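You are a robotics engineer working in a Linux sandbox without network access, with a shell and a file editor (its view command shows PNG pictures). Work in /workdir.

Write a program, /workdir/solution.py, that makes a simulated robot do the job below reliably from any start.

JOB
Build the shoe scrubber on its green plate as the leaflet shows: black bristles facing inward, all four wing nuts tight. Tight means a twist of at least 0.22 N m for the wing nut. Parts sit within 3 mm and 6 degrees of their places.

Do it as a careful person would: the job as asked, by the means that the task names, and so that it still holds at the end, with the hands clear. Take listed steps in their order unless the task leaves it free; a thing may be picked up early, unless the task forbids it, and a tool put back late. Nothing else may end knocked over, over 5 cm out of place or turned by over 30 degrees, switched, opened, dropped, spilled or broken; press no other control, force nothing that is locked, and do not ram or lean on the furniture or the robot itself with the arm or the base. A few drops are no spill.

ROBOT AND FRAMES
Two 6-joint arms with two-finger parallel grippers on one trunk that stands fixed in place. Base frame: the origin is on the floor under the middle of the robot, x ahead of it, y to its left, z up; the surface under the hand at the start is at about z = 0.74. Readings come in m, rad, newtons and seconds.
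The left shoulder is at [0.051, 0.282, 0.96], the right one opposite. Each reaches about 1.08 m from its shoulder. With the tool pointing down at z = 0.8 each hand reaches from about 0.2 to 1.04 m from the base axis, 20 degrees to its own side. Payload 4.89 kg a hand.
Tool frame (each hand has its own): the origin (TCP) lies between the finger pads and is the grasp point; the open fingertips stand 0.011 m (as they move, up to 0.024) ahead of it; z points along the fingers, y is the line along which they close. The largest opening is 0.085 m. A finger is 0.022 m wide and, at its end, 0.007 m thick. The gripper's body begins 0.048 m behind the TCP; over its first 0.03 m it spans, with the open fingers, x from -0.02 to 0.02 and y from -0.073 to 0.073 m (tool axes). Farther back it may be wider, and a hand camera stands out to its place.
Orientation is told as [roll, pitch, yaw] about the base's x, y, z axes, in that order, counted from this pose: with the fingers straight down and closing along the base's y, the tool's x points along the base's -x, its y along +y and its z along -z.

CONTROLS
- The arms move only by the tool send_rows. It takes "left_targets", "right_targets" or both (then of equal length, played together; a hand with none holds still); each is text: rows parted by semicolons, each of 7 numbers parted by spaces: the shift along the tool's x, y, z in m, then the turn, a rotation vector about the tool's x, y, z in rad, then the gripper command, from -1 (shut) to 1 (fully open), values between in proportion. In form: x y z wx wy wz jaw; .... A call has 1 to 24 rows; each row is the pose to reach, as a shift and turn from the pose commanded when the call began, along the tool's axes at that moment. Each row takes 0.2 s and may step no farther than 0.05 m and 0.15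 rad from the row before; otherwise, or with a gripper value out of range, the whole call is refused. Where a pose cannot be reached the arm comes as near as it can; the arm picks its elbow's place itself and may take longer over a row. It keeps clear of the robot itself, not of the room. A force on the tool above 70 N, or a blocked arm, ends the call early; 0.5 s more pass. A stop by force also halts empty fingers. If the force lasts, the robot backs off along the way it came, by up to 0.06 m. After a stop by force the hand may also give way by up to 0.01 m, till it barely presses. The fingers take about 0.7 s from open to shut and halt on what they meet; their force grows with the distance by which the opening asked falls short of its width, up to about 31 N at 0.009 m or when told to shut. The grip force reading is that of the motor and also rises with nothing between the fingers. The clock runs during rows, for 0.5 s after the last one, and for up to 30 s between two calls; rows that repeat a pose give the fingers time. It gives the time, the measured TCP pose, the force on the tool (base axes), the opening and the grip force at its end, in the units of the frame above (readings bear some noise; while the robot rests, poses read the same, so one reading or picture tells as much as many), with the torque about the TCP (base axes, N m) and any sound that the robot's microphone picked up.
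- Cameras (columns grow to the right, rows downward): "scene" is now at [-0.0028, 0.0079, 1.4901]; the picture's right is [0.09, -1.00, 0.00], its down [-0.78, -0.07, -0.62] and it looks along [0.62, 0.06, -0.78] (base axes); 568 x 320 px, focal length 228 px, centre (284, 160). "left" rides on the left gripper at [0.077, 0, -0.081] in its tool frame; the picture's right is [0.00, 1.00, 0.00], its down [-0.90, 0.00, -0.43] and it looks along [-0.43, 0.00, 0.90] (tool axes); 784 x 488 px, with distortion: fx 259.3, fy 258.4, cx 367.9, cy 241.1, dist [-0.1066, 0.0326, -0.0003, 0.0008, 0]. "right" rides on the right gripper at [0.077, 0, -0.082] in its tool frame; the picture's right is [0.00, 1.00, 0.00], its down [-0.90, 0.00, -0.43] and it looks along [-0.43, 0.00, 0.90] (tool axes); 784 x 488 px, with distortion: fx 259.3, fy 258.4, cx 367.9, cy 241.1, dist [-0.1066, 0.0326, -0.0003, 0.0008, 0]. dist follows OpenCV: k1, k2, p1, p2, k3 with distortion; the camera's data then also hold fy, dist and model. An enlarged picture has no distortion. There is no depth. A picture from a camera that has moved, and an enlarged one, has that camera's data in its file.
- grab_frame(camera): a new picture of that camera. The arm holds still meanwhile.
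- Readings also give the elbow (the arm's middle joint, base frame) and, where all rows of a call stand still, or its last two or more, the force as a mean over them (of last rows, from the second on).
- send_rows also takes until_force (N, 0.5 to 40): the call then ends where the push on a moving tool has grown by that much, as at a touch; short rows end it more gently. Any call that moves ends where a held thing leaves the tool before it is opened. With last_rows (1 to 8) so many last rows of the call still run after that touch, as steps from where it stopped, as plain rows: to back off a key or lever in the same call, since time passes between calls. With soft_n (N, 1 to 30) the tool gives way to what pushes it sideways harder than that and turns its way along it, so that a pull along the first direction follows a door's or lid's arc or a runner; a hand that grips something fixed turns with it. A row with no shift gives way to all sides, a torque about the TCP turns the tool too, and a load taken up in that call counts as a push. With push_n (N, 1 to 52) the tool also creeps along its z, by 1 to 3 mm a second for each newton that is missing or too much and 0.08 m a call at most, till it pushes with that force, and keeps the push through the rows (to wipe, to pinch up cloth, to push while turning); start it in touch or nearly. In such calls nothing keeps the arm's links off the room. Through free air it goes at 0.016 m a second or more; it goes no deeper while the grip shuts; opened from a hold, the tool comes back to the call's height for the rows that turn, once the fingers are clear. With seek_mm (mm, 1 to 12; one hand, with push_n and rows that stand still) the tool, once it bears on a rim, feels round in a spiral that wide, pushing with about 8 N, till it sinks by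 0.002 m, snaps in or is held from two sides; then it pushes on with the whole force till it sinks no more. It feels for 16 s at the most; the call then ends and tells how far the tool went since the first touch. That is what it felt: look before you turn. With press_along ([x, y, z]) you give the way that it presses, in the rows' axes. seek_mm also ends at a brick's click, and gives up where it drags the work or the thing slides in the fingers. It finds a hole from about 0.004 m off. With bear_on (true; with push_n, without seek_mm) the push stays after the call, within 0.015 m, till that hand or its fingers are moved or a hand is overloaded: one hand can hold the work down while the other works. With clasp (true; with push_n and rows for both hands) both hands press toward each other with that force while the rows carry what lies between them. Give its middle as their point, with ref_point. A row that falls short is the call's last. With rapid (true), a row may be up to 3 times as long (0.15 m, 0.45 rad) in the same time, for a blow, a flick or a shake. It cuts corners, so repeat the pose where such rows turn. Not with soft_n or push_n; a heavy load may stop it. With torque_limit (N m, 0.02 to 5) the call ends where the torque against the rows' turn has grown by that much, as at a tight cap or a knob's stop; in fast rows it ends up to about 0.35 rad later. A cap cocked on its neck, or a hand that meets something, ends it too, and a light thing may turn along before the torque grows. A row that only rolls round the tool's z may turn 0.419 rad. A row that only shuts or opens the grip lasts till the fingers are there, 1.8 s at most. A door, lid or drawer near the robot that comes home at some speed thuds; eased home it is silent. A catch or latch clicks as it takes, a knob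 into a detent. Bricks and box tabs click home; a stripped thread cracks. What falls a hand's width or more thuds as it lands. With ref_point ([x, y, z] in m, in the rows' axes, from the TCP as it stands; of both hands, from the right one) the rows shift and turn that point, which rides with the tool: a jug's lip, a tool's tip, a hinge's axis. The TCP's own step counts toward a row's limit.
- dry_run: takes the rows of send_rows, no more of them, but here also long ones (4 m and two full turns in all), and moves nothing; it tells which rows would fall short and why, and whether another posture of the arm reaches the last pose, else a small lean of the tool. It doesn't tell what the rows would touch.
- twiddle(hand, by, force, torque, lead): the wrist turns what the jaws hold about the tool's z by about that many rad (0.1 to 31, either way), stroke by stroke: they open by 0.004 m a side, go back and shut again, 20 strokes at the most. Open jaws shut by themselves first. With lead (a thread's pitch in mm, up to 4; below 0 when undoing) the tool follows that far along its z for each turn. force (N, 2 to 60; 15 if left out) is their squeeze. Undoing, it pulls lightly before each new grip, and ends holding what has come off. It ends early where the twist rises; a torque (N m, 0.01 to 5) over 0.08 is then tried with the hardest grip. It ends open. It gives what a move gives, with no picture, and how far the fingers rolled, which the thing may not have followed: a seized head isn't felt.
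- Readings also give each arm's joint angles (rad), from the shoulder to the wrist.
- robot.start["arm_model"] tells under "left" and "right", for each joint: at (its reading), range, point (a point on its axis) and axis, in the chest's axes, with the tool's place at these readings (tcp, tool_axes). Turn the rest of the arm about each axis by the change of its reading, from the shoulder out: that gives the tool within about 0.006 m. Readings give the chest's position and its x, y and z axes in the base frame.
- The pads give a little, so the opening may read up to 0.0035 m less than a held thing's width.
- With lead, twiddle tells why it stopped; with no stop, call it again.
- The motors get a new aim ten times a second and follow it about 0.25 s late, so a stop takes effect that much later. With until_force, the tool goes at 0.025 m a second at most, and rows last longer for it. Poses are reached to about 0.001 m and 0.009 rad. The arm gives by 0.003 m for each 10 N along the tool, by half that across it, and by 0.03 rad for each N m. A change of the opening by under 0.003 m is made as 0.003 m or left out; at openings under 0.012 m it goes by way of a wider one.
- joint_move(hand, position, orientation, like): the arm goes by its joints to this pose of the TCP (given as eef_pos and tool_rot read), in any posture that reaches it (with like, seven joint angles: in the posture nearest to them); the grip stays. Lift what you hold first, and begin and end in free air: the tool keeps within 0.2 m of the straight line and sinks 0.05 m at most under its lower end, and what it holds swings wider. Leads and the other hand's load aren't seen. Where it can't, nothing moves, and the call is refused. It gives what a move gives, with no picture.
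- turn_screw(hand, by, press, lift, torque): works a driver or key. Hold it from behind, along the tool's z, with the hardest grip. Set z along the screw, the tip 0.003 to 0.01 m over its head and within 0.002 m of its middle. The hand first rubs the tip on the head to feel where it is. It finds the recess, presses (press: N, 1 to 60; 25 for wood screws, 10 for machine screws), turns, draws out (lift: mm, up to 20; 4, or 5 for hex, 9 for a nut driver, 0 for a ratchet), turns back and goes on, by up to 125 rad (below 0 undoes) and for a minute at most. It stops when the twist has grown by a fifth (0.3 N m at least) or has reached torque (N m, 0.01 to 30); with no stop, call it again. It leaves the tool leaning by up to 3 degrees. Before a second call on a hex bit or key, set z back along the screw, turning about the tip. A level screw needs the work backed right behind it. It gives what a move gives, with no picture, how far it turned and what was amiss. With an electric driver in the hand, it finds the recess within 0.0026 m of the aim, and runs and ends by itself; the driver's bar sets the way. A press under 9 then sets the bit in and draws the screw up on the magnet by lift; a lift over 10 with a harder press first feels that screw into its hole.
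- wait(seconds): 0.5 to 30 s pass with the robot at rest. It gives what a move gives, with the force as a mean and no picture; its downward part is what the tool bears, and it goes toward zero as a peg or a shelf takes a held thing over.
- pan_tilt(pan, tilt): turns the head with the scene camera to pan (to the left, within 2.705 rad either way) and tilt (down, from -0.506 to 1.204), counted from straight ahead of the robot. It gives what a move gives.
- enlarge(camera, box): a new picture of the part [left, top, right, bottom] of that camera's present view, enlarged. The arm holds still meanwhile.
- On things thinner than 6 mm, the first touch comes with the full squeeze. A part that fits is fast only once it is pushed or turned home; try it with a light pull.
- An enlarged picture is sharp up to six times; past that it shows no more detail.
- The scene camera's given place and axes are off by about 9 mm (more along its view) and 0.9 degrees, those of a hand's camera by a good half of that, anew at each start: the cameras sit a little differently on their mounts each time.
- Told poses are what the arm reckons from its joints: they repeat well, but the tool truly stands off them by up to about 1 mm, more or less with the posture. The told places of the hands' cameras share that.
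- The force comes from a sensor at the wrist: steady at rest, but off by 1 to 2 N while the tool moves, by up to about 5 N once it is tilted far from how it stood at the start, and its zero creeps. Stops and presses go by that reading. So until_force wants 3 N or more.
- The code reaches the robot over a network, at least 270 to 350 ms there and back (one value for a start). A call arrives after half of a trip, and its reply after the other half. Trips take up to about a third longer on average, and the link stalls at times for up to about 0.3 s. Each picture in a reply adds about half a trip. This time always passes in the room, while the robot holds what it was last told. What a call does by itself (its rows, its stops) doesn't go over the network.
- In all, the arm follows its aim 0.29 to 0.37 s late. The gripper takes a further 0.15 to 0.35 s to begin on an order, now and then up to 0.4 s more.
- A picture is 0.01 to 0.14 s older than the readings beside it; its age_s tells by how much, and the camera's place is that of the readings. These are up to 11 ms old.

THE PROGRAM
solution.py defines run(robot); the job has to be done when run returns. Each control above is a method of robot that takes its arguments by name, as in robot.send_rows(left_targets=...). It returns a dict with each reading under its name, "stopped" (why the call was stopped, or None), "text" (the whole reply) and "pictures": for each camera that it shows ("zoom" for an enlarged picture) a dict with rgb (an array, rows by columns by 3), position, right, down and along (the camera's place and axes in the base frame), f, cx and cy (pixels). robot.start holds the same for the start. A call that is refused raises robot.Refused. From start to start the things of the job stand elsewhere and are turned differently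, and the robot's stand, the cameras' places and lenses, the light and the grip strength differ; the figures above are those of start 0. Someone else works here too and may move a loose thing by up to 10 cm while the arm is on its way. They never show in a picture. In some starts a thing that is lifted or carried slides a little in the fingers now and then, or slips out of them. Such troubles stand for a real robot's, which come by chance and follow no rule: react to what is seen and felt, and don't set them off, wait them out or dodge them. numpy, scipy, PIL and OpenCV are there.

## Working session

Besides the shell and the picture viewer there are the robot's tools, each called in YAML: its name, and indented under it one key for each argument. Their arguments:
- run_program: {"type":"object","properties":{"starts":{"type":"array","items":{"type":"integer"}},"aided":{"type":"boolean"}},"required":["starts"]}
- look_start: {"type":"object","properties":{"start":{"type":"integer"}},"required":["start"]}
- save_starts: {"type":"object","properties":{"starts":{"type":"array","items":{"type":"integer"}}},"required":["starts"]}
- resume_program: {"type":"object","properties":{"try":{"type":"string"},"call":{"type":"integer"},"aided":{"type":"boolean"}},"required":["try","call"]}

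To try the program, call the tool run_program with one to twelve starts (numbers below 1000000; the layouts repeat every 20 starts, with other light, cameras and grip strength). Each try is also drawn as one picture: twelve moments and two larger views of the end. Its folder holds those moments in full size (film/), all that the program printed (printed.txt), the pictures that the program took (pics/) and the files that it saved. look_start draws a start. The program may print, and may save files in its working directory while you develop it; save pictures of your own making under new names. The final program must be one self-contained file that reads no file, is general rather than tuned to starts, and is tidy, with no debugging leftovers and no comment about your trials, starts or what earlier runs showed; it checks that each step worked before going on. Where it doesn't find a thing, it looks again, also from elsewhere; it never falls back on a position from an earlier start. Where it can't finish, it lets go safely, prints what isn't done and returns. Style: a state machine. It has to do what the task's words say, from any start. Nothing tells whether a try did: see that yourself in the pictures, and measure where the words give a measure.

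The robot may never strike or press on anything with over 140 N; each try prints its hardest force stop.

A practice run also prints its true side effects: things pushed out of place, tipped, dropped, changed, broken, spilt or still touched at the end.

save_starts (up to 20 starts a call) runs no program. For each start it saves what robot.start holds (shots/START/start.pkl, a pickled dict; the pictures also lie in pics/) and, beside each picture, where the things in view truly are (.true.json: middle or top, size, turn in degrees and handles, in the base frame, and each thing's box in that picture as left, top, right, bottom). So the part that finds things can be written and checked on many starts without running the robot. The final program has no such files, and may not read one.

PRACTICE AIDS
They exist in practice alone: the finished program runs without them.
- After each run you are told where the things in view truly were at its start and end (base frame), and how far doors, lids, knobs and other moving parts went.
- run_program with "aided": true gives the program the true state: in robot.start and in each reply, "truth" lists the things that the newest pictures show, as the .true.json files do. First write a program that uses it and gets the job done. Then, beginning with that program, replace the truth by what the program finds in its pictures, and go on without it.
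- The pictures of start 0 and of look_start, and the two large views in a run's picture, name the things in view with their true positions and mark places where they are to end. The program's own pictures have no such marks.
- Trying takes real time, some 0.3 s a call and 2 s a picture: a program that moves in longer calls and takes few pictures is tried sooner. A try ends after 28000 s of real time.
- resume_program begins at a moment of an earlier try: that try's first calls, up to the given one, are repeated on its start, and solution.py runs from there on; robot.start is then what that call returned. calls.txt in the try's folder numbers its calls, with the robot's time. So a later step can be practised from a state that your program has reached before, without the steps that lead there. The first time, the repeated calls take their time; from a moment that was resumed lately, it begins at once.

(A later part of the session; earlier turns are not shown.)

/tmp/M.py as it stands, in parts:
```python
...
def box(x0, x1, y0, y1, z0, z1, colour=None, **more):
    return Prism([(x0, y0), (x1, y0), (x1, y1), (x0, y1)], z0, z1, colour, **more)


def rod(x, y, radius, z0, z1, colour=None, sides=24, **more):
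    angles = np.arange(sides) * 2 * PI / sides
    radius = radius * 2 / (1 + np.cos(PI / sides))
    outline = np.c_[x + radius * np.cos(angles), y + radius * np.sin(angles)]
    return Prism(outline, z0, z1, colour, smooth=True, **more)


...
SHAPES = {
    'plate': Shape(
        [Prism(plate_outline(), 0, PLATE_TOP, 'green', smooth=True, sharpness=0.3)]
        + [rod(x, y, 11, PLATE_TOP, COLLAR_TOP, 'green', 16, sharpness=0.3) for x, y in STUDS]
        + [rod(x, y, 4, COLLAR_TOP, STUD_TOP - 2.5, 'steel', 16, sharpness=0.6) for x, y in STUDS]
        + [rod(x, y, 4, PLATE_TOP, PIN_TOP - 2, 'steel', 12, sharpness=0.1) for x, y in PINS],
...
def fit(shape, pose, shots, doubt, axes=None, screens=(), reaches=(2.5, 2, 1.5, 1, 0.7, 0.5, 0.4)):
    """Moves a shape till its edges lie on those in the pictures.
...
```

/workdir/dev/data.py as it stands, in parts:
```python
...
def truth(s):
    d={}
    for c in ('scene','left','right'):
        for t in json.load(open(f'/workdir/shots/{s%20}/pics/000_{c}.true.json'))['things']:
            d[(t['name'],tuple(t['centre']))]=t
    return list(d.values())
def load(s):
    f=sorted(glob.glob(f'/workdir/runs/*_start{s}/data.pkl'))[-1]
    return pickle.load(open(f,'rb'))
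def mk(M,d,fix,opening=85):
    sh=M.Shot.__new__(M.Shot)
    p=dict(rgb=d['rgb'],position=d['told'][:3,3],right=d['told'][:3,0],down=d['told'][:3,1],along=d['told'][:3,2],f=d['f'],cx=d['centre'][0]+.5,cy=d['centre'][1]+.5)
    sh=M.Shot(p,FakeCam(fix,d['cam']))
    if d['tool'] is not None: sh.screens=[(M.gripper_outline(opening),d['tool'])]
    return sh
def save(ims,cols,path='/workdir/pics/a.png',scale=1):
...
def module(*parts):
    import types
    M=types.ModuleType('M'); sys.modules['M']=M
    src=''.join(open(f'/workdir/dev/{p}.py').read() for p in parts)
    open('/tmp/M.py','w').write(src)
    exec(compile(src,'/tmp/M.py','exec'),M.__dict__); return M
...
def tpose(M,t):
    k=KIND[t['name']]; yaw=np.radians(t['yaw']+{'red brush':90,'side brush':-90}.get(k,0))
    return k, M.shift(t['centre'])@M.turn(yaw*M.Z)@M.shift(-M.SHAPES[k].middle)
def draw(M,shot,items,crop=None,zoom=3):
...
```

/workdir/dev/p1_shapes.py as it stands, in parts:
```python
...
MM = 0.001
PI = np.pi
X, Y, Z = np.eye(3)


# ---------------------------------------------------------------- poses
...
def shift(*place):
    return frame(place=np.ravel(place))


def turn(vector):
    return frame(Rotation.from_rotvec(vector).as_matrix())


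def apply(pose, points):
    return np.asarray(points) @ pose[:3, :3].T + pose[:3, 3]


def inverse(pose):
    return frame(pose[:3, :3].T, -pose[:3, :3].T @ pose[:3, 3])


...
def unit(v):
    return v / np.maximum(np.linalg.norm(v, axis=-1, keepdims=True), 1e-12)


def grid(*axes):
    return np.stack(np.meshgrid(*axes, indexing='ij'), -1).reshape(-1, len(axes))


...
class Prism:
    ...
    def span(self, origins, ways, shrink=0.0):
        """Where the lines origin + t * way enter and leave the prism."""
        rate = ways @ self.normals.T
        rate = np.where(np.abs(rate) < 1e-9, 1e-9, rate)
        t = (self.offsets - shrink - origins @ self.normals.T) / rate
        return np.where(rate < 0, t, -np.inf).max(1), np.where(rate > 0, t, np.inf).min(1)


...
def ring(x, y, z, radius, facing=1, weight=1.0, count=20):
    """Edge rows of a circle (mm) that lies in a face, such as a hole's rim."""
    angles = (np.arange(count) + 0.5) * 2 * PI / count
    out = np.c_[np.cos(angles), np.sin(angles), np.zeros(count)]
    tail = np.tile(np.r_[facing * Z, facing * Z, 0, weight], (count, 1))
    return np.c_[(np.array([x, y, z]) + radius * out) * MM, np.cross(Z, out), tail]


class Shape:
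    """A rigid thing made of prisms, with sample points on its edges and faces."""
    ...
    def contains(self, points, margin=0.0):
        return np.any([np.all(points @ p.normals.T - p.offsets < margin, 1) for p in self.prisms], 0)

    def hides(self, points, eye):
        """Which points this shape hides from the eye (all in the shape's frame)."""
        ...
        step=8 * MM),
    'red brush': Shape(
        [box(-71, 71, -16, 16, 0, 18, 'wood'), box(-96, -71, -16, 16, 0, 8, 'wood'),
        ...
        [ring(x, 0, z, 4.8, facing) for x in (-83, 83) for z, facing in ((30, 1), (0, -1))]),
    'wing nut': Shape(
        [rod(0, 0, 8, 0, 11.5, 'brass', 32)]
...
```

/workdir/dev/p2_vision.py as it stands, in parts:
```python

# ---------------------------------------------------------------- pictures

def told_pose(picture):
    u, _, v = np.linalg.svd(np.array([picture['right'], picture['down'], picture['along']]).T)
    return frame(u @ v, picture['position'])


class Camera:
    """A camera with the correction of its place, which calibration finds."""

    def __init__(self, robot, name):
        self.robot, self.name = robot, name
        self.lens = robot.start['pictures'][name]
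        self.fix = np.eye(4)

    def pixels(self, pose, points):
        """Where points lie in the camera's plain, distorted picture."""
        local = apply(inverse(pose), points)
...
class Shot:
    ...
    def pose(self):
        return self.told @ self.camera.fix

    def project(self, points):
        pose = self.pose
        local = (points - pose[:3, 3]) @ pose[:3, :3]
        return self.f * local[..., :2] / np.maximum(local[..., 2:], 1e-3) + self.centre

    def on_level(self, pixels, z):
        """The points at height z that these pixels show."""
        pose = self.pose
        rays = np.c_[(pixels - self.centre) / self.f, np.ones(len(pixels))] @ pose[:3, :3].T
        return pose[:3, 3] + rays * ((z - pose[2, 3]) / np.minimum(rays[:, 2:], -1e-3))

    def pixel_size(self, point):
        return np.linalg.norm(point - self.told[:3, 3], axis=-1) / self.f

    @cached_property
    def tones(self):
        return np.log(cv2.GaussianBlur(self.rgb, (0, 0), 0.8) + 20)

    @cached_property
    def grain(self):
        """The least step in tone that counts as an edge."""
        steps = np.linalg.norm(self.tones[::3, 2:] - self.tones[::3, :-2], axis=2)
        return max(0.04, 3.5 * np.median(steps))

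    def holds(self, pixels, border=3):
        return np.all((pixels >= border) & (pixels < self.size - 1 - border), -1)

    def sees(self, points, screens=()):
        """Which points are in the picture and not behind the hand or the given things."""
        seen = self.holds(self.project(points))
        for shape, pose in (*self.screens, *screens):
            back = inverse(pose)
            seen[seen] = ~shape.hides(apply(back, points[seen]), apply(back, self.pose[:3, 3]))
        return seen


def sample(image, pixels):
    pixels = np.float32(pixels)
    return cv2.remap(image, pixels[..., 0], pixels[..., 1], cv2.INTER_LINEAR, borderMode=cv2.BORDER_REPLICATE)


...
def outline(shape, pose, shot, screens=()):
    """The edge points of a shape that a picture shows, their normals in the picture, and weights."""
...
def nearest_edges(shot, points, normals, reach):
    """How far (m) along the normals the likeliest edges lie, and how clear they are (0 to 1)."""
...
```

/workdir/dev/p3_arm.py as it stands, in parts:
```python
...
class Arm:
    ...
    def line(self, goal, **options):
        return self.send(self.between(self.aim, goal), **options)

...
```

View /workdir/pics/a.png

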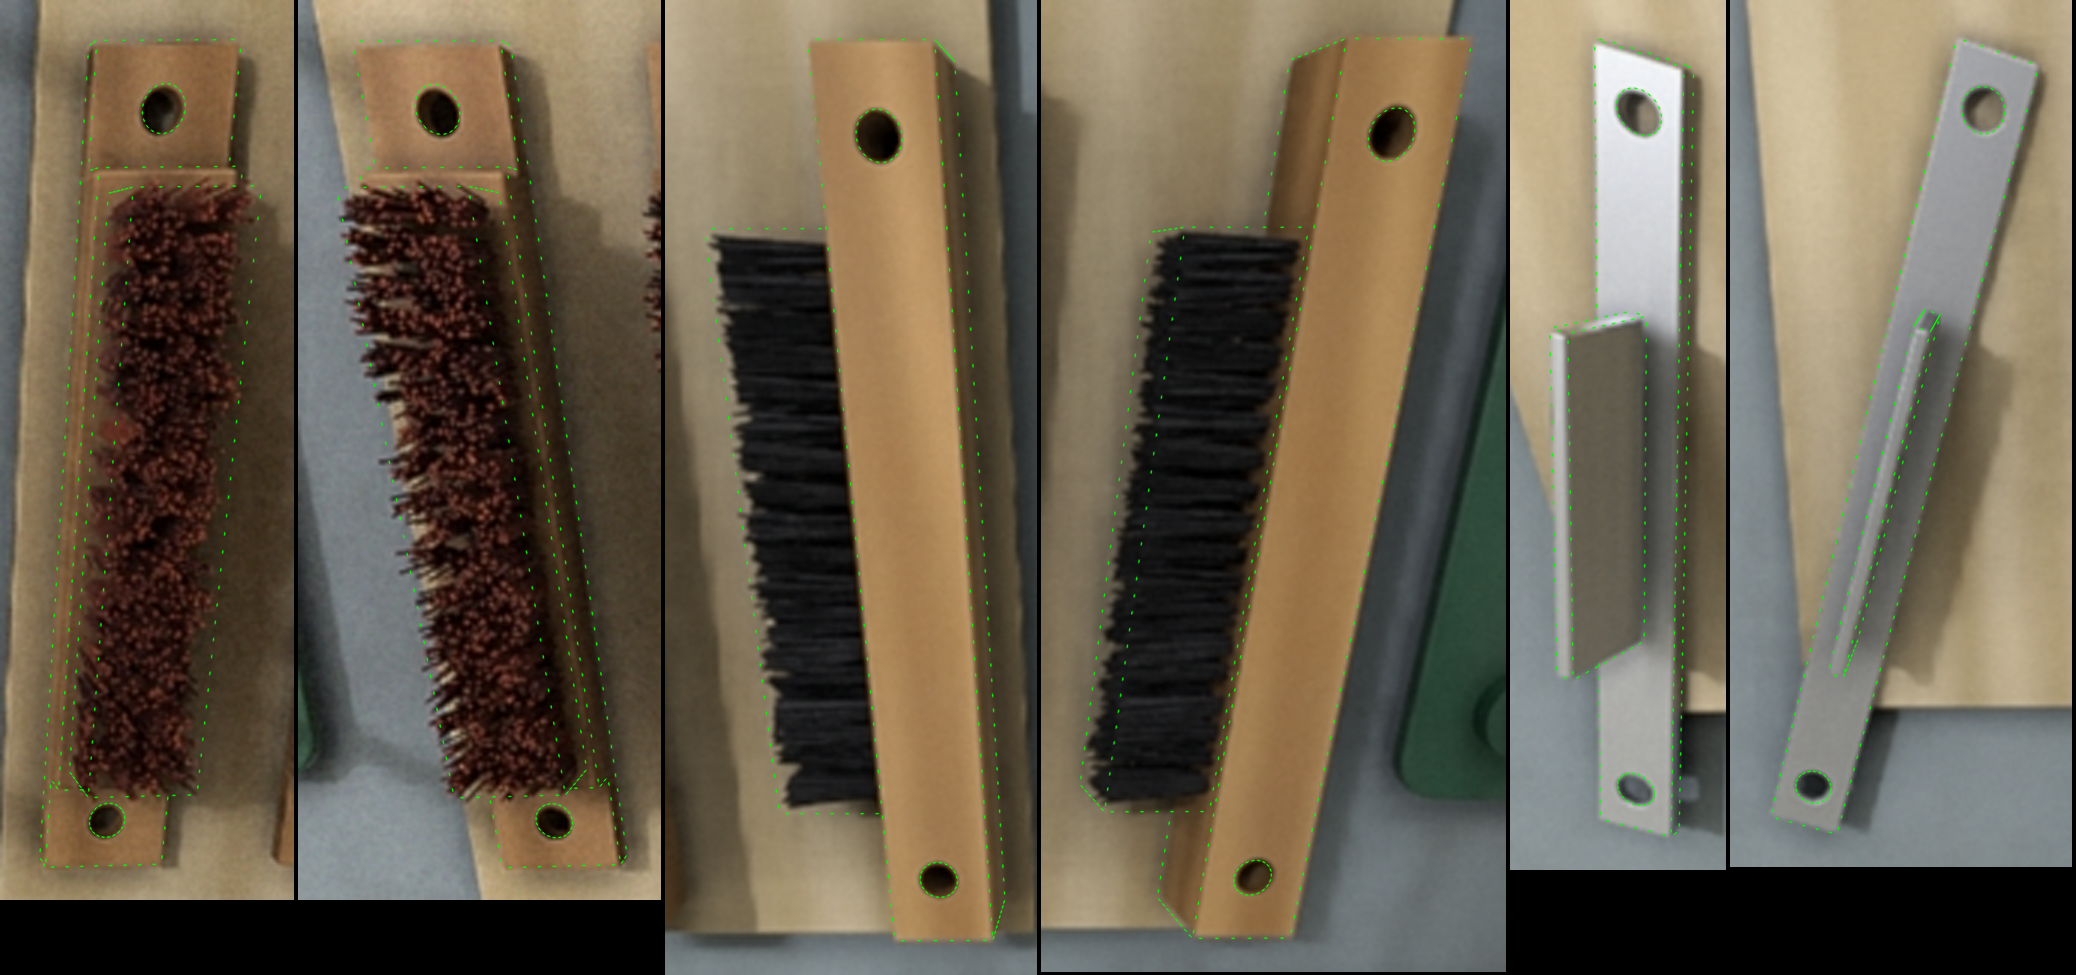

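```bash
cd /workdir/dev && cat > t3.py <<'EOF'
from data import *
M=module('p1_shapes','p2_vision'); from M import *
def red(L=96,W=16,T=8,B=71,H=18,R=4.8,HX=83,BW=16):
    return Shape([box(-B,B,-BW,BW,0,H,'wood'),box(-L,-B,-W,W,0,T,'wood'),box(B,L,-W,W,0,T,'wood'),box(-65,65,-12,12,H,39,'red',sharpness=0.0)],[ring(x,0,z,R,f) for x in(-HX,HX) for z,f in((T,1),(0,-1))])
def bar(L=106,W=10,T=4,B=45,H=34,R=5.1,HX=93,BW=2):
    return Shape([box(-L,L,-W,W,0,T,'steel'),box(-B,B,-BW,BW,T,H,'steel')],[ring(x,0,z,R,f) for x in(-HX,HX) for z,f in((T,1),(0,-1))])
def side(L=100,W=13,H=30,R=4.8,HX=83):
    return Shape([box(-L,L,-W,W,0,H,'wood'),box(-65,65,13,39,4,26,'black',sharpness=0)],[ring(x,0,z,R,f) for x in(-HX,HX) for z,f in((H,1),(0,-1))])
def sleeve(R=9.5,H=30,r=5.3):
    return Shape([rod(0,0,R,0,H,'black',32)],[ring(0,0,z,r,f,.5) for z,f in((H,1),(0,-1))],step=.002)
inst={}
for s in (0,2,3,4,9,10,12):
    d=load(s)
    S={a:[mk(M,x,d[a]['fix']) for x in d[a]['survey']+d[a]['cal']] for a in('left','right')}
    for t in truth(s):
        k,p=tpose(M,t)
        if t['tilt']>1 or k in('plate','wing nut'): continue
        a='left' if p[1,3]>d['left']['plate'][1,3] else 'right'
        inst.setdefault(k,[]).append((fit(SHAPES[k],p,S[a],[.005]*3+[.002,.002,.05])[0],S[a]))
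import inspect
for k,f in (('red brush',red),('scraper bar',bar),('side brush',side),('sleeve',sleeve)):
    par={n:v.default for n,v in inspect.signature(f).parameters.items()}
    I=inst[k][::max(1,len(inst[k])//6)]
    def ev(par):
        sh=f(**par); tot=0
        for p,S in I:
            q=fit(sh,p,S,[.005]*3+[.002,.002,.05],reaches=(1,.6))[0]
            a=b=0
            for s in S:
                pt,n,w=outline(sh,q,s)
                if len(pt)<5: continue
                e,c=nearest_edges(s,pt,n,.0006); a+=np.sum(w*c*np.exp(-(e/.0005)**2)); b+=w.sum()
            tot+=a/b
        return tot/len(I)
    best=ev(par)
    for st in (1,.5,.25):
        for n in par:
            for sg in(1,-1):
                while True:
                    p2=dict(par); p2[n]+=sg*st; v=ev(p2)
                    if v>best+.001: best,par=v,p2
                    else: break
    print(k,round(best,3),par,flush=True)
EOF
time python3 t3.py
```

```text
red brush 0.516 {'L': 96, 'W': 16, 'T': 7, 'B': 70.5, 'H': 19.5, 'R': 4.3, 'HX': 83, 'BW': 16}
scraper bar 0.519 {'L': 106, 'W': 10, 'T': 4, 'B': 44.5, 'H': 33.75, 'R': 4.6, 'HX': 93, 'BW': 2}
side brush 0.637 {'L': 99.75, 'W': 13, 'H': 30, 'R': 4.55, 'HX': 83}
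sleeve 0.629 {'R': 9.25, 'H': 29.75, 'r': 4.3}
real	0m45.917s
user	0m45.297s
sys	0m0.764s
```

```bash
cd /workdir/dev && cat > t4.py <<'EOF'
from data import *
M=module('p1_shapes','p2_vision'); from M import *
d=load(10); ims=[]
for a,yc in (('left',0.33),('right',-0.22)):
    S=[mk(M,x,d[a]['fix']) for x in d[a]['survey']]
    xs=np.arange(0.9,0.54,-0.0005); ys=np.arange(yc+0.18,yc-0.18,-0.0005)
    P=np.stack([*np.meshgrid(xs,ys,indexing='ij'),np.full((len(xs),len(ys)),0.749)],-1)
    acc=0;n=0
    for s in S:
        px=s.project(P); ok=s.holds(px)[...,None]; acc=acc+sample(s.rgb,px)*ok; n=n+ok
    im=np.uint8(acc/np.maximum(n,1))
    for x in np.arange(0.55,0.9,0.05): r=int(round((0.9-x)/.0005)); cv2.line(im,(0,r),(719,r),(255,255,0),1); cv2.putText(im,'%.2f'%x,(2,r-2),0,.4,(255,255,0))
    for y in np.arange(-.4,.55,0.05): c=int(round((yc+.18-y)/.0005)); cv2.line(im,(c,0),(c,719),(255,255,0),1); cv2.putText(im,'%.2f'%y,(c+2,12),0,.4,(255,255,0))
    ims.append(im)
save(ims,2)
EOF
python3 t4.py
```

```text
(no output)
```

View /workdir/pics/a.png

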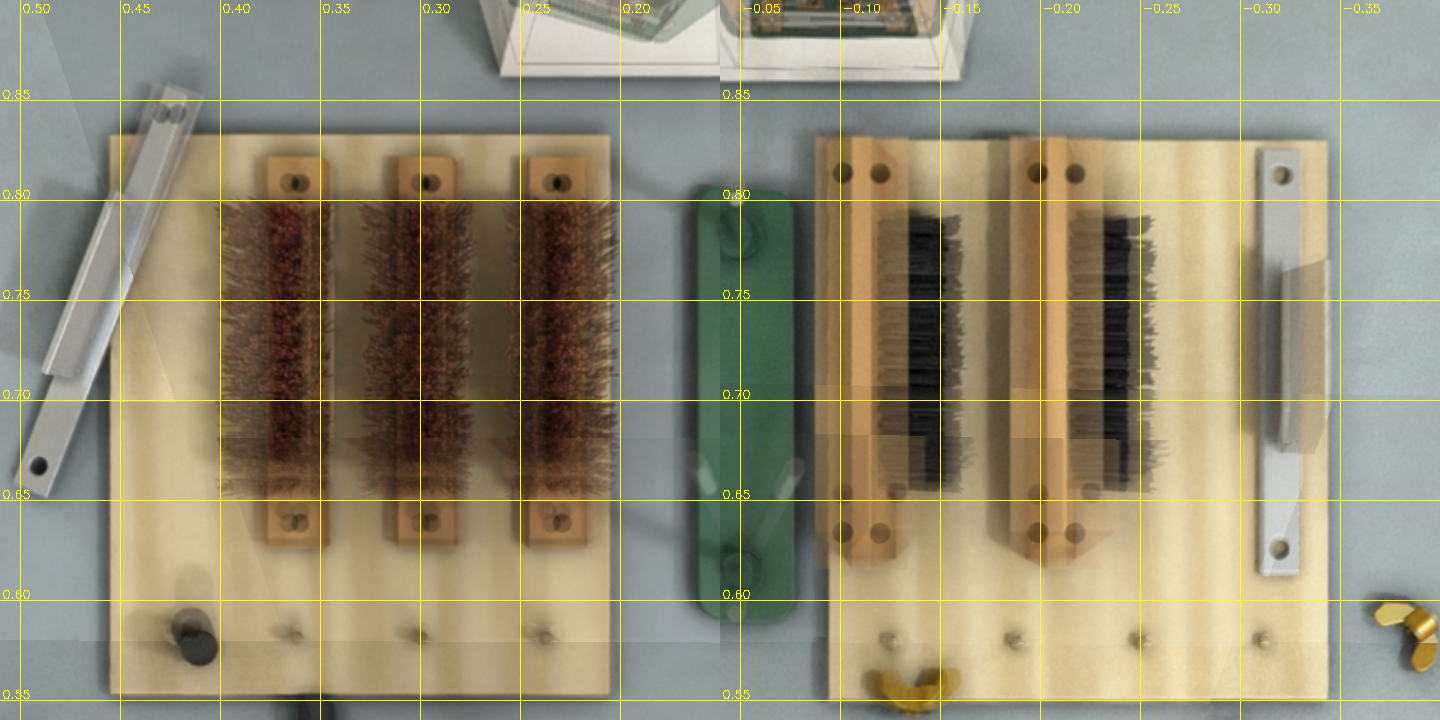

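```bash
cd /workdir/dev && python3 - <<'EOF'
s=open('p1_shapes.py').read()
a=s.index("    'red brush': Shape("); b=s.index("    'wing nut': Shape(")
s=s[:a]+'''    'tray': Shape(
        [box(-140, 140, -125, 125, 0, 9, 'board')]
        + [rod(-110, y, 3.5, 9, 21, 'board', 8, sharpness=0.1) for y in (-93, -31, 31, 93)], step=8 * MM),
    'red brush': Shape(
        [box(-71, 71, -16, 16, 0, 20, 'wood', sharpness=0.6), box(-96, -71, -16, 16, 0, 7, 'wood'),
         box(71, 96, -16, 16, 0, 7, 'wood'), box(-66, 66, -13, 13, 20, 40, 'red', sharpness=0.05)],
        [ring(x, 0, z, 4.5, facing) for x in (-83, 83) for z, facing in ((7, 1), (0, -1))]),
    'scraper bar': Shape(
        [box(-106, 106, -10, 10, 0, 4, 'steel'), box(-45, 45, -2, 2, 4, 34, 'steel')],
        [ring(x, 0, z, 4.6, facing) for x in (-93, 93) for z, facing in ((4, 1), (0, -1))]),
    'sleeve': Shape(
        [rod(0, 0, 9.4, 0, 30, 'black', 32)],
        [ring(0, 0, z, 4.6, facing, 0.7) for z, facing in ((30, 1), (0, -1))], step=2 * MM),
    'side brush': Shape(
        [box(-100, 100, -13, 13, 0, 30, 'wood'), box(-65, 65, 13, 40, 4, 26, 'black', sharpness=0.05)],
        [ring(x, 0, z, 4.6, facing) for x in (-83, 83) for z, facing in ((30, 1), (0, -1))]),
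'''+s[b:]
open('p1_shapes.py','w').write(s)
EOF
cat > t5.py <<'EOF'
from data import *
M=module('p1_shapes','p2_vision'); from M import *
pts={}
for s in (0,1,2,3,4,5,6,7,9,10,12):
    d=load(s); P=d['left']['plate'][:3,3]
    for a,sg in(('left',1),('right',-1)):
        S=[mk(M,x,d[a]['fix']) for x in d[a]['survey']]
        tp=P+grid(np.arange(-.33,-.16,.01),np.arange(-.1,.4,.01)*sg,[0])
        tabs=[]
        for sh in S:
            px=sh.project(tp); ok=sh.holds(px)
            if ok.sum()>30: tabs.append(np.median(sample(sh.rgb,px[ok][None])[0],0))
        tab=np.median(tabs,0)
        if s<3: print(s,a,np.round(tabs).tolist(),[round(float(sh.grain),3) for sh in S])
        def add(n,c):
            l=np.log((c+8)/(tab+8)); pts.setdefault(n,[]).append(np.c_[l[:,0]-l[:,1],l[:,2]-l[:,1],l[:,1]])
        for sh in S:
            px=sh.project(tp); ok=sh.holds(px); im=cv2.GaussianBlur(sh.rgb,(0,0),1)
            if ok.sum(): add('table',sample(im,px[ok][None])[0][::5])
        things=[tpose(M,t)+(t,) for t in truth(s)]
        r=[p for k,p,t in things if k=='red brush']; 
        for k,p,t in things:
            if k=='wing nut':
                for sh in S:
                    c=sh.project(np.array(t['centre'])); 
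                    if sh.holds(c,30):
                        im=cv2.GaussianBlur(sh.rgb,(0,0),1); x,y=np.int32(c); pa=im[y-25:y+25,x-25:x+25]; l=np.log((pa+8)/(tab+8))
                        m=cv2.erode(np.uint8(l[...,2]-l[...,1]<-.55),np.ones((3,3)))>0
                        if t['centre'][2]<.75: add('brass',pa[m][::4])
                continue
            if t['tilt']>1: continue
            q=fit(SHAPES[k],p,S,[.003]*3+[.002,.002,.03])[0]; f=SHAPES[k].faces
            for sh in S:
                eye=apply(inverse(q),sh.pose[:3,3]); ok=np.sum(unit(eye-f[:,:3])*f[:,3:],1)>.3
                ok[ok]=~SHAPES[k].hides(f[ok,:3],eye); ok[ok]=sh.sees(apply(q,f[ok,:3]))
                if not ok.any(): continue
                c=sample(cv2.GaussianBlur(sh.rgb,(0,0),1),sh.project(apply(q,f[ok,:3]))[None])[0]
                for n in set(SHAPES[k].colours[ok]): add(n,c[SHAPES[k].colours[ok]==n])
        y0=round(P[1]/.05)*.05+sg*.275; x0=np.median([p[0,3] for p in r])
        tq=grid(x0+np.arange(-.16,-.11,.005),y0+np.arange(-.1,.1,.005),[.749])
        for sh in S:
            px=sh.project(tq); ok=sh.holds(px)
            if ok.sum(): add('board',sample(cv2.GaussianBlur(sh.rgb,(0,0),1),px[ok][None])[0][::3])
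cols=dict(table=(0,160,255),brass=(255,255,0),wood=(255,140,0),red=(255,0,0),black=(120,120,120),steel=(255,255,255),green=(0,255,0),board=(255,150,255))
im=np.zeros((600,1200,3),np.uint8)
for n,v in pts.items():
    v=np.vstack(v); print(n,len(v),np.round(np.percentile(v,[3,50,97],axis=0).T,2).tolist())
    v=v[np.random.permutation(len(v))[:2500]]
    for r,b,g in v:
        cv2.circle(im,(int(300+r*280),int(150-b*200)),0,cols[n]); cv2.circle(im,(int(1050+g*200),int(150-b*200)),0,cols[n])
for x in np.arange(-1,1.01,.25): cv2.putText(im,'|%.2f'%x,(int(300+x*280),590),0,.35,(200,200,200))
for x in np.arange(-2,.8,.5): cv2.putText(im,'|%.1f'%x,(int(1050+x*200),590),0,.35,(200,200,200))
for y in np.arange(-2,.6,.25): cv2.putText(im,'_%.2f'%y,(0,int(150-y*200)),0,.35,(200,200,200))
save([im],1)
EOF
time python3 t5.py
```

```text
0 left [[122.0, 130.0, 133.0], [108.0, 115.0, 117.0]] [0.04, 0.054, 0.04, 0.04]
0 right [[151.0, 161.0, 166.0], [143.0, 154.0, 159.0]] [0.04, 0.06, 0.041, 0.04]
1 left [[136.0, 143.0, 147.0], [130.0, 136.0, 140.0]] [0.04, 0.064, 0.047, 0.04]
1 right [[173.0, 183.0, 185.0], [162.0, 171.0, 174.0]] [0.04, 0.057, 0.042, 0.04]
2 left [[127.0, 138.0, 147.0], [141.0, 154.0, 163.0]] [0.04, 0.057, 0.04, 0.04]
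2 right [[152.0, 165.0, 174.0], [146.0, 160.0, 169.0]] [0.04, 0.054, 0.04, 0.04]
table 5654 [[-0.01, 0.0, 0.02], [-0.02, 0.0, 0.01], [-0.24, 0.0, 0.13]]
green 17381 [[-0.38, -0.28, -0.1], [-0.26, -0.22, -0.08], [-1.19, -0.49, -0.22]]
steel 9877 [[-0.3, 0.06, 0.15], [-0.23, -0.08, -0.0], [-1.0, -0.4, 0.34]]
wood 22348 [[0.28, 0.33, 0.4], [-0.5, -0.42, -0.34], [-1.36, -0.5, 0.08]]
red 9330 [[0.28, 0.62, 0.78], [-0.39, -0.24, -0.11], [-2.22, -1.54, -0.73]]
black 16327 [[0.01, 0.07, 0.19], [-0.23, -0.02, 0.02], [-2.14, -1.28, -0.6]]
brass 12306 [[0.21, 0.32, 0.39], [-1.2, -1.0, -0.71], [-0.95, -0.34, 0.27]]
board 10215 [[0.13, 0.17, 0.2], [-0.32, -0.25, -0.19], [-0.62, 0.1, 0.32]]
real	0m10.457s
user	0m10.474s
sys	0m0.136s
```

View /workdir/pics/a.png

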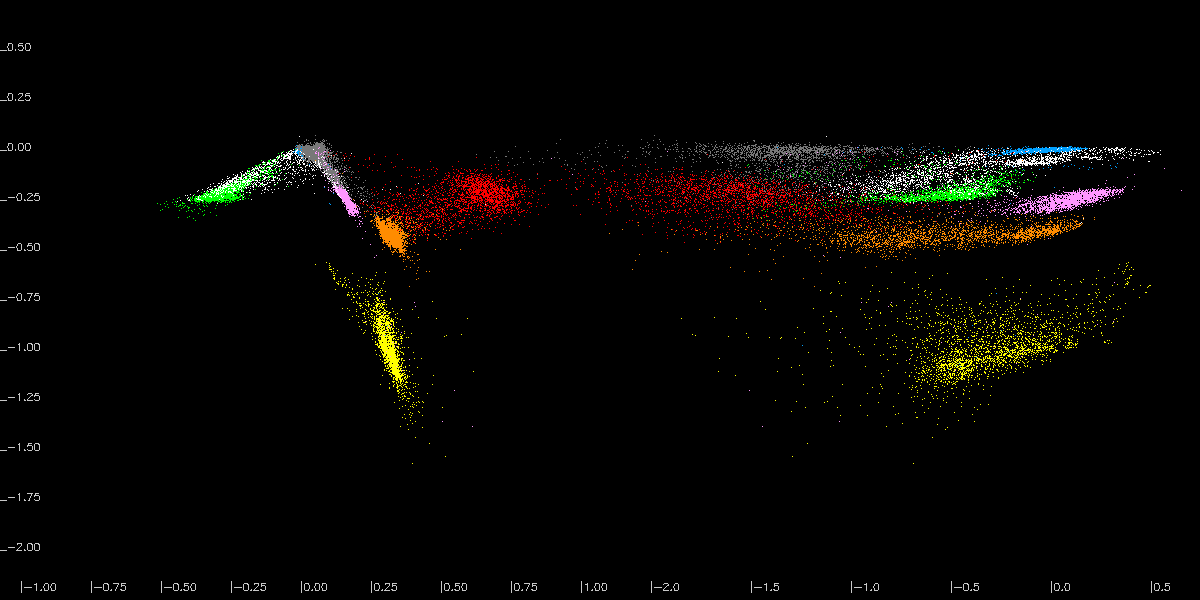

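```bash
cd /workdir/dev && python3 - <<'EOF'
s=open('p2_vision.py').read()
s=s.replace('''# ---------------------------------------------------------------- pictures
''','''# ---------------------------------------------------------------- pictures

# Bounds of log(red / green), log(blue / green) and log(green), each counted from the table's.
COLOURS = {
    'brass': ((0.05, 0.55), (-3.0, -0.6), (-2.0, 1.0)),
    'wood': ((0.24, 0.48), (-0.6, -0.28), (-1.7, 0.5)),
    'red': ((0.3, 1.5), (-0.45, 0.1), (-3.0, -0.8)),
    'black': ((-0.1, 0.18), (-0.15, 0.15), (-3.0, -0.8)),
    'board': ((0.1, 0.24), (-0.38, -0.13), (-0.9, 0.7)),
    'green': ((-1.0, -0.12), (-0.5, -0.1), (-1.6, 0.3)),
    'steel': ((-0.3, 0.16), (-0.23, 0.08), (-1.1, 1.0)),
    'table': ((-0.06, 0.035), (-0.035, 0.06), (-0.9, 0.5)),
}

''')
s=s.replace('''        self.fix = np.eye(4)

    def pixels''','''        self.fix = np.eye(4)
        self.table_colour = None

    def pixels''')
s=s.replace('''    def holds(self, pixels, border=3):''','''    @cached_property
    def masks(self):
        """For each material, where the picture has its colour."""
        red, green, blue = np.log((cv2.GaussianBlur(self.rgb, (0, 0), 1.0) + 8)
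                                  / (self.camera.table_colour + 8)).transpose(2, 0, 1)
        hues = np.dstack([red - green, blue - green, green])
        return {name: cv2.inRange(hues, *np.transpose(bounds)) // 255 for name, bounds in COLOURS.items()}

    @cached_property
    def ridges(self):
        """For eight directions, how near each pixel is to an edge that faces that way."""
        dx, dy = (np.int16(250 * cv2.Sobel(self.tones, cv2.CV_32F, *order)) for order in ((1, 0), (0, 1)))
        edges = cv2.Canny(dx, dy, 350 * self.grain, 700 * self.grain, L2gradient=True) > 0
        dx, dy = np.float32(dx), np.float32(dy)
        facing = np.arctan2(np.sum(2 * dx * dy, 2), np.sum(dx ** 2 - dy ** 2, 2))
        slack = max(2.0, 1.2 * MM * self.f / (self.told[2, 3] - TABLE))
        away = [cv2.distanceTransform(np.uint8(~edges | (np.cos(facing - k * PI / 4) < 0.75)), cv2.DIST_L2, 3)
                for k in range(8)]
        return np.exp(-np.square(np.minimum(away, 50) / slack))

    def holds(self, pixels, border=3):''')
s+='''

def surface(shape, pose, shot, screens=()):
    """The points of a shape's faces that a picture shows, with their materials."""
    eye, faces = apply(inverse(pose), shot.pose[:3, 3]), shape.faces
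    keep = np.sum(unit(eye - faces[:, :3]) * faces[:, 3:], 1) > 0.3
    keep[keep] = ~shape.hides(faces[keep, :3], eye)
    keep[keep] = shot.sees(apply(pose, faces[keep, :3]), screens)
    return apply(pose, faces[keep, :3]), shape.colours[keep]


def look_up(shot, image, points, *layer):
    """The image's values where the points appear; nothing outside the picture."""
    pixels = shot.project(points)
    columns, rows = np.moveaxis(np.clip(pixels + 0.5, 0, shot.size - 1).astype(int), -1, 0)
    return image[(*layer, rows, columns)] * shot.holds(pixels, 0)


def likeness(shape, pose, shots, screens=()):
    """The share of a shape's visible surface that has the right colour, and the number of points tried."""
    right = tried = 0
    for shot in shots:
        points, colours = surface(shape, pose, shot, screens)
        right += sum(look_up(shot, shot.masks[name], points[colours == name]).sum() for name in set(colours))
        tried += len(points)
    return right / max(tried, 1), tried


def search(shape, poses, shifts, shot, count):
    """The best few of the poses, each at its best shift, by edges and colours in one picture."""
    found = []
    for pose in poses:
        points, normals, weights = outline(shape, pose, shot)
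        faces, colours = surface(shape, pose, shot)
        if weights.sum() < 10 or len(faces) < 5:
            continue
        some = np.searchsorted(np.cumsum(weights), (np.arange(110) + 0.5) / 110 * weights.sum())
        facing = np.round(np.arctan2(normals[some, 1], normals[some, 0]) * 8 / PI).astype(int) % 8
        score = look_up(shot, shot.ridges, points[some] + shifts[:, None], facing).mean(1)
        faces, colours = faces[::len(faces) // 50 + 1], colours[::len(faces) // 50 + 1]
        tint = sum(look_up(shot, shot.masks[name], faces[colours == name] + shifts[:, None]).sum(1)
                   for name in set(colours)) / len(faces)
        score *= tint
        found.append((score.max(), shift(shifts[score.argmax()]) @ pose))
    return sorted(found, key=lambda pair: -pair[0])[:count]
'''
open('p2_vision.py','w').write(s)
s=open('p1_shapes.py').read()
s=s.replace("X, Y, Z = np.eye(3)\n","X, Y, Z = np.eye(3)\nTABLE = 0.74\n")
open('p1_shapes.py','w').write(s)
EOF
cat > p2b_find.py <<'EOF'


# ---------------------------------------------------------------- finding things

class Thing:
    def __init__(self, kind, pose):
        self.kind, self.shape, self.pose = kind, SHAPES[kind], pose

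    @property
    def middle(self):
        return apply(self.pose, self.shape.middle)

    @property
    def corners(self):
        return apply(self.pose, self.shape.corners)


def screens_of(things, but=None):
    return [(thing.shape, thing.pose) for thing in things if thing is not but and thing.kind != 'tray']


def top_of(things, places):
    """The height of the table or of the highest of the things at each place."""
    tops = np.full(len(places), TABLE)
    for thing in things:
        near = np.linalg.norm(places[:, :2] - thing.middle[:2], axis=1) < thing.shape.radius
        origins = apply(inverse(thing.pose), places[near] * (1, 1, 0))
        for prism in thing.shape.prisms if near.any() else ():
            enter, leave = prism.span(origins, thing.pose[2:3, :3])
            tops[near] = np.maximum(tops[near], np.where(enter < leave, leave, 0))
    return tops


# The ways a part can lie, as turns from upright.
RESTS = {
    'red brush': [turn(a * PI / 2 * X) for a in range(4)],
    'side brush': [turn(a * PI / 2 * X) for a in range(4)],
    'scraper bar': [turn(a * X) for a in (0, 1.83, -1.83)],
    'sleeve': [turn(a * PI / 2 * X) for a in range(2)],
    'wing nut': [turn(a * X) for a in (0, PI / 2, 2.15, PI)],
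    'tray': [np.eye(4)],
}
TELLTALES = {'tray': 'board', 'side brush': 'black', 'red brush': 'red', 'wing nut': 'brass', 'sleeve': 'black'}
SMALL = ('sleeve', 'wing nut')


def lying(kind, yaws, place, level):
    """The poses in which a thing can rest on a level, with its middle over the place."""
    shape, poses = SHAPES[kind], []
    for k, rest in enumerate(RESTS[kind]):
        rest = rest @ shift(-shape.middle)
        rest = shift(*place[:2], level - apply(rest, shape.corners)[:, 2].min()), rest
        poses += [rest[0] @ turn(yaw * Z) @ rest[1] for yaw in (yaws[:1] if (kind, k) == ('sleeve', 0) else yaws)]
    return poses


def covered(shot, screens, grow):
    """The pixels that the hand and the known things take up."""
    mask = np.zeros(shot.rgb.shape[:2], np.uint8)
    for shape, pose in (*shot.screens, *screens):
        for prism in shape.prisms:
            pixels = np.clip(shot.project(apply(pose, np.vstack([prism.low, prism.high]))), -9000, 9000)
            cv2.fillConvexPoly(mask, cv2.convexHull(np.int32(pixels + 0.5)), 1)
    return cv2.dilate(mask, np.ones((2 * grow + 1,) * 2, np.uint8)) > 0


def blobs(kind, shot, known):
    """Where unexplained patches of a kind's colour lie: place, direction and room for search."""
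    shape, ground = SHAPES[kind], [thing for thing in known if thing.kind == 'tray']
    size = (shot.told[2, 3] - TABLE) / shot.f
    mask = shot.masks[TELLTALES[kind]] & ~covered(shot, screens_of(known), round(2.5 * MM / size))
    width = round((2 if kind == 'wing nut' else 7) * MM / size) | 1
    mask = cv2.morphologyEx(mask, cv2.MORPH_CLOSE, np.ones((5, 5)))
    mask = cv2.morphologyEx(mask, cv2.MORPH_OPEN, np.ones((width, width)))
    least, most = {'wing nut': (80, 3000), 'sleeve': (120, 4000), 'tray': (15000, 1e6)}.get(kind, (1400, 20000))
    count, labels, stats, _ = cv2.connectedComponentsWithStats(mask)
    for k in range(1, count):
        if least < stats[k, 4] * (size / MM) ** 2 < most:
            pixels = np.argwhere(labels == k)[:, ::-1]
            level = top_of(ground, shot.on_level(pixels.mean(0)[None], TABLE + 0.01))[0]
            points = shot.on_level(pixels, level + min(shape.middle[2], 0.02))
            spreads, axes = np.linalg.eigh(np.cov(points[:, :2].T))
            yield points.mean(0), np.arctan2(axes[1, 1], axes[0, 1]), np.sqrt(12 * spreads[::-1])


def streaks(shot, known):
    """Long straight edges beside grey that no known thing explains, told as blobs tells its patches."""
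    busy = covered(shot, screens_of(known), 3)
    for tray in (thing for thing in known if thing.kind == 'tray'):
        rim = np.int32(shot.project(apply(tray.pose, tray.shape.prisms[0].high)))
        busy |= cv2.polylines(np.zeros(busy.shape, np.uint8), [np.clip(rim, -9000, 9000)], True, 1, 7) > 0
    grey = np.uint8(np.clip(128 + 250 * (shot.tones[..., 2] - np.median(shot.tones[..., 2])) / 2, 0, 255))
    lines = cv2.createLineSegmentDetector().detect(grey)[0]
    plain = cv2.dilate(shot.masks['steel'] & ~shot.masks['table'], np.ones((5, 5)))
    for ends in () if lines is None else lines.reshape(-1, 2, 2):
        a, b = shot.on_level(ends, TABLE + 0.012)
        along = np.linspace(a, b, 20)
        if (0.04 < np.linalg.norm(b - a) < 0.225 and look_up(shot, busy, along).mean() < 0.4
                and look_up(shot, plain, along).mean() > 0.5):
            yield (a + b) / 2, np.arctan2(*(b - a)[1::-1]), np.array([np.linalg.norm(b - a), 0])


def settle(kind, pose, shots, screens, doubt=(0.004,) * 3 + (0.1,) * 3):
    """Fits a thing from a rough pose; returns its pose and how well the pictures bear it out (0 to 1)."""
    pose, share = fit(SHAPES[kind], pose, shots, doubt, screens=screens)
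    return pose, share * likeness(SHAPES[kind], pose, shots, screens)[0]


def identify(kind, clue, shots, known):
    """The likeliest pose of a thing of this kind at a clue, and how well the pictures bear it out."""
    place, way, (length, breadth) = clue
    shape, screens = SHAPES[kind], screens_of(known)
    if kind in SMALL:
        yaws = np.arange(0, PI if kind == 'sleeve' else 2 * PI, PI / 12)
        reach = [np.arange(-r, r, 0.0015) for r in (max(0.009, v / 2 - 0.005) for v in (length, breadth))]
    else:
        yaws = way + (np.array([0, -0.025, 0.025]) if kind == 'scraper bar' else
                      np.array([0, -0.05, 0.05, -0.1, 0.1]) if length > 2.2 * breadth else np.arange(0, PI, 0.06))
        along = (0.23 - length) / 2 if kind == 'scraper bar' else 0.012 + abs(length - 0.135) / 2
        reach = [np.arange(-along, along, 0.0025), np.arange(-0.027, 0.027, 0.0015)]
    shifts = apply(turn(way * Z), grid(*reach, [0]))
    ends = place + np.outer([-1, 1], [np.cos(way), np.sin(way), 0]) * shape.radius
    shots = [shot for shot in shots if shot.sees(np.linspace(*ends, 5)).sum() > 1]
    if not shots:
        return None, 0
    best = max(shots, key=lambda shot: shot.sees(np.linspace(*ends, 9)).sum()
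               - np.linalg.norm((place - shot.told[:3, 3])[:2]))
    trays = [thing for thing in known if thing.kind == 'tray']
    levels = np.unique(top_of(trays, place + np.vstack([shifts[::7], [0, 0, 0]])).round(3))[:2]
    poses = [pose for level in levels for pose in lying(kind, yaws, place, level)]
    tries = [settle(kind, pose, shots, screens) for score, pose in search(shape, poses, shifts, best, 4) if score > 0.2]
    return max(tries, key=lambda pair: pair[1], default=(None, 0))


def overlaps(thing, others):
    """Whether a thing would take up the same room as one of the others."""
    points = apply(thing.pose, thing.shape.faces[:, :3])
    return any(other.shape.contains(apply(inverse(other.pose), points), 0.002).mean() > 0.25 for other in others
               if other.kind != 'tray' and np.linalg.norm(other.middle - thing.middle) < other.shape.radius + 0.02)


def find(kind, shots, known, allowed, most):
    """Up to so many further things of a kind, in places that are allowed."""
    found, tried = [], []
    for _ in range(3):
        clues = [clue for shot in shots for clue in (streaks(shot, known + found) if kind == 'scraper bar'
                                                     else blobs(kind, shot, known + found)) if allowed(clue[0])]
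        guesses = []
        for clue in sorted(clues, key=lambda clue: -clue[2][0]):
            if (any(np.linalg.norm(clue[0] - place) < 0.006 for place in tried)
                    or any(thing.shape.contains(apply(inverse(thing.pose), [clue[0]]), 0.012)[0]
                           for quality, thing in guesses if quality > 0.7)):
                continue
            tried.append(clue[0])
            pose, quality = identify(kind, clue, shots, known + found)
            if DEBUG: print('   ', kind, np.round(clue[0], 3), np.round(clue[2], 3), round(quality, 2))
            if quality > 0.55:
                guesses.append((quality, Thing(kind, pose)))
        for quality, thing in sorted(guesses, key=lambda pair: -pair[0]):
            if len(found) < most and not overlaps(thing, known + found):
                thing.quality = quality
                found.append(thing)
        if not guesses or len(found) == most:
            break
    return found
DEBUG = False
EOF
cat > t6.py <<'EOF'
from data import *
import time
M=module('p1_shapes','p2_vision','p2b_find'); from M import *
M.DEBUG=len(sys.argv)==2
for s in map(int,sys.argv[1:]):
    d=load(s); T=truth(s); t0=time.time(); out=[]; ims=[]
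    for a,sg in(('left',1),('right',-1)):
        P=d[a]['plate'][:3,3]
        S=[mk(M,x,d[a]['fix']) for x in d[a]['survey']]
        tp=P+grid(np.arange(-.33,-.16,.01),np.arange(-.1,.4,.01)*sg,[0]); px=S[0].project(tp)
        tab=np.median(sample(S[0].rgb,px[S[0].holds(px)][None])[0],0)
        for sh in S: sh.camera.table_colour=tab
        x0=round((np.median([t['centre'][0] for t in T if 'red' in t['name']])-.022)/.05)*.05-.01
        yc=round(np.median([t['centre'][1] for t in T if 'red' in t['name']])/.05-.246/.05)*.05
        tr=shift(x0,yc+(.28 if sg>0 else -.27),.74)
        tr,q=fit(SHAPES['tray'],tr,S,[.01,.01,.002,.002,.002,.03],reaches=(6,4,2,1,.6))
        known=[Thing('plate',d[a]['plate']),Thing('tray',tr)]
        ok=lambda p: sg*(p[1]-P[1])>.1 and abs(p[1]-yc)<.58 and P[0]-.42<p[0] and (p[0]<x0+.14 or abs(p[1]-yc)>.23 and p[0]<x0+.3)
        for k,n in (('side brush',2),('red brush',3),('wing nut',4),('sleeve',4),('scraper bar',2)):
            known+=find(k,S,known,ok,n)
        out+=known[2:]
        ims+=[draw(M,sh,[(t.shape,t.pose) for t in known[1:]],zoom=1) for sh in S[1:]]
    line=[]
    for t in T:
        k,p=tpose(M,t)
        if k=='plate': continue
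        c=[o for o in out if o.kind==k and np.linalg.norm(o.middle-t['centre'])<.012]
        if not c: line.append('MISS %s %s t%d'%(k,t['centre'],t['tilt'])); continue
        o=c[0]; out.remove(o); tilt=np.degrees(np.arccos(o.pose[2,2]))
        if k=='sleeve': tilt=min(tilt,180-tilt)
        line.append('%s%.0f/%.2f/t%+.0f'%(k[:2],np.linalg.norm(o.middle-t['centre'])*1000,o.quality,tilt-t['tilt']))
    print(s,'%.0fs'%(time.time()-t0),' '.join(line),['FALSE %s %s %.2f'%(o.kind,o.middle.round(3),o.quality) for o in out],flush=True)
    save(ims,3,scale=.85)
EOF
time python3 t6.py 0 1 2 3 4 5 6 7 9 10 12
```

```text
0 8s re1/0.77/t+3 re3/0.91/t+3 re2/0.87/t+1 sc4/0.76/t-7 si1/0.93/t+1 sc3/0.80/t+1 si2/0.89/t+179 sl1/0.92/t+1 sl1/0.94/t+0 sl1/0.95/t+0 sl2/0.70/t+0 wi7/0.58/t+4 wi1/0.84/t-2 wi1/0.57/t+2 wi2/0.93/t-1 ['FALSE scraper bar [ 0.48  -0.072  0.753] 0.55']
1 14s re2/0.82/t+3 re3/0.79/t+4 re2/0.82/t+2 sc2/0.91/t+0 si2/0.90/t+0 sc3/0.96/t-1 si2/0.88/t+179 MISS sleeve [0.523, 0.283, 0.764] t0 sl2/0.76/t+1 sl2/0.79/t+1 sl2/0.90/t+1 MISS wing nut [0.49, -0.205, 0.748] t95 wi3/0.66/t+0 MISS wing nut [0.518, -0.425, 0.748] t90 wi2/0.82/t-1 ['FALSE scraper bar [0.603 0.396 0.754] 0.56', 'FALSE scraper bar [ 0.662 -0.128  0.751] 0.62']
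2 12s re1/0.75/t+3 re2/0.76/t+2 re2/0.83/t+1 sc2/0.89/t+1 si2/0.88/t+1 sc1/0.84/t+1 si2/0.83/t+1 sl2/0.58/t+0 sl3/0.62/t+1 MISS sleeve [0.571, 0.409, 0.749] t90 MISS sleeve [0.605, 0.335, 0.764] t0 wi2/0.63/t-1 wi2/0.66/t+2 wi1/0.58/t-2 wi2/0.71/t+0 ['FALSE scraper bar [ 0.317 -0.071  0.747] 0.85']
3 11s re0/0.76/t+2 re1/0.80/t+3 re0/0.83/t+0 sc1/0.83/t+0 si2/0.89/t+1 sc5/0.97/t-1 si2/0.91/t+0 sl1/0.90/t+1 sl1/0.70/t+2 sl1/0.88/t+1 sl1/0.74/t+1 wi2/0.63/t+1 wi2/0.88/t-1 MISS wing nut [0.493, -0.255, 0.748] t90 wi1/0.67/t+1 ['FALSE scraper bar [0.482 0.316 0.752] 0.73', 'FALSE scraper bar [ 0.657 -0.079  0.744] 0.59']
4 14s re3/0.69/t+2 re2/0.81/t+3 re3/0.87/t+1 sc2/0.84/t+0 si2/0.88/t+0 sc2/0.89/t-0 MISS side brush [0.915, -0.15, 0.764] t0 sl2/0.76/t+1 sl2/0.72/t+0 sl2/0.75/t+1 sl3/0.89/t+1 wi2/0.80/t-0 wi3/0.78/t+2 wi2/0.67/t+0 wi3/0.74/t+2 ['FALSE sleeve [ 0.883 -0.168  0.761] 0.72', 'FALSE sleeve [ 0.863 -0.168  0.763] 0.55']
5 22s re2/0.87/t+3 re2/0.86/t+3 re1/0.90/t+1 sc0/0.87/t+0 si2/0.87/t+0 sc2/0.89/t+0 si2/0.90/t+179 sl2/0.86/t-0 sl1/0.78/t+0 sl1/0.84/t-0 sl1/0.61/t+0 wi2/0.71/t+2 wi2/0.74/t+0 wi2/0.72/t+3 wi2/0.64/t+1 ['FALSE scraper bar [0.583 0.248 0.743] 0.74']
6 9s re2/0.81/t+3 re1/0.83/t+3 re2/0.84/t+1 sc2/0.90/t+0 si2/0.90/t+0 sc2/0.85/t+1 si2/0.92/t+0 sl1/0.97/t-2 sl1/0.87/t+1 sl1/0.84/t+0 sl1/0.88/t+1 wi2/0.85/t-2 wi2/0.69/t-2 MISS wing nut [0.464, -0.23, 0.757] t90 wi2/0.59/t-2 ['FALSE scraper bar [0.431 0.278 0.753] 0.61']
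7 9s re2/0.77/t+3 re2/0.77/t+2 re2/0.83/t+1 sc1/0.83/t+0 si1/0.87/t+1 sc2/0.92/t+1 si1/0.91/t+0 sl2/0.59/t+1 sl2/0.64/t+2 sl1/0.79/t+0 sl1/0.80/t+0 wi2/0.77/t-1 wi2/0.57/t-3 wi1/0.74/t+2 wi1/0.79/t+1 ['FALSE scraper bar [0.631 0.314 0.759] 0.70', 'FALSE scraper bar [ 0.635 -0.204  0.745] 0.60']
9 11s re2/0.83/t+3 re3/0.82/t+3 re2/0.84/t+1 sc2/0.91/t+0 si1/0.88/t+0 sc2/0.93/t+0 si2/0.89/t+0 sl2/0.59/t+1 sl2/0.84/t+0 sl2/0.88/t+0 sl1/0.87/t+1 wi2/0.74/t-1 wi2/0.89/t+2 wi1/0.63/t-3 wi1/0.71/t-1 ['FALSE scraper bar [0.586 0.343 0.744] 0.79']
10 13s re2/0.81/t+2 re2/0.85/t+3 re2/0.87/t+3 sc2/0.75/t-7 si2/0.84/t+0 sc2/0.79/t+0 si2/0.87/t+0 sl2/0.88/t+1 sl11/0.77/t+3 sl1/0.80/t+0 sl2/0.87/t-1 wi2/0.63/t+1 wi1/0.63/t-0 wi2/0.56/t+2 wi2/0.75/t-2 ['FALSE scraper bar [0.536 0.309 0.746] 0.76']
12 8s re1/0.81/t+2 re2/0.82/t+3 re1/0.89/t+1 sc1/0.87/t+0 si2/0.90/t+0 sc2/0.78/t+0 si2/0.87/t+0 sl1/0.75/t+0 sl1/0.64/t+0 sl1/0.68/t+2 sl1/0.72/t+1 wi1/0.78/t-0 wi2/0.72/t+2 wi2/0.81/t-4 wi1/0.60/t-4 ['FALSE scraper bar [0.534 0.359 0.745] 0.58']
real	2m12.190s
user	2m12.441s
sys	0m0.372s
```

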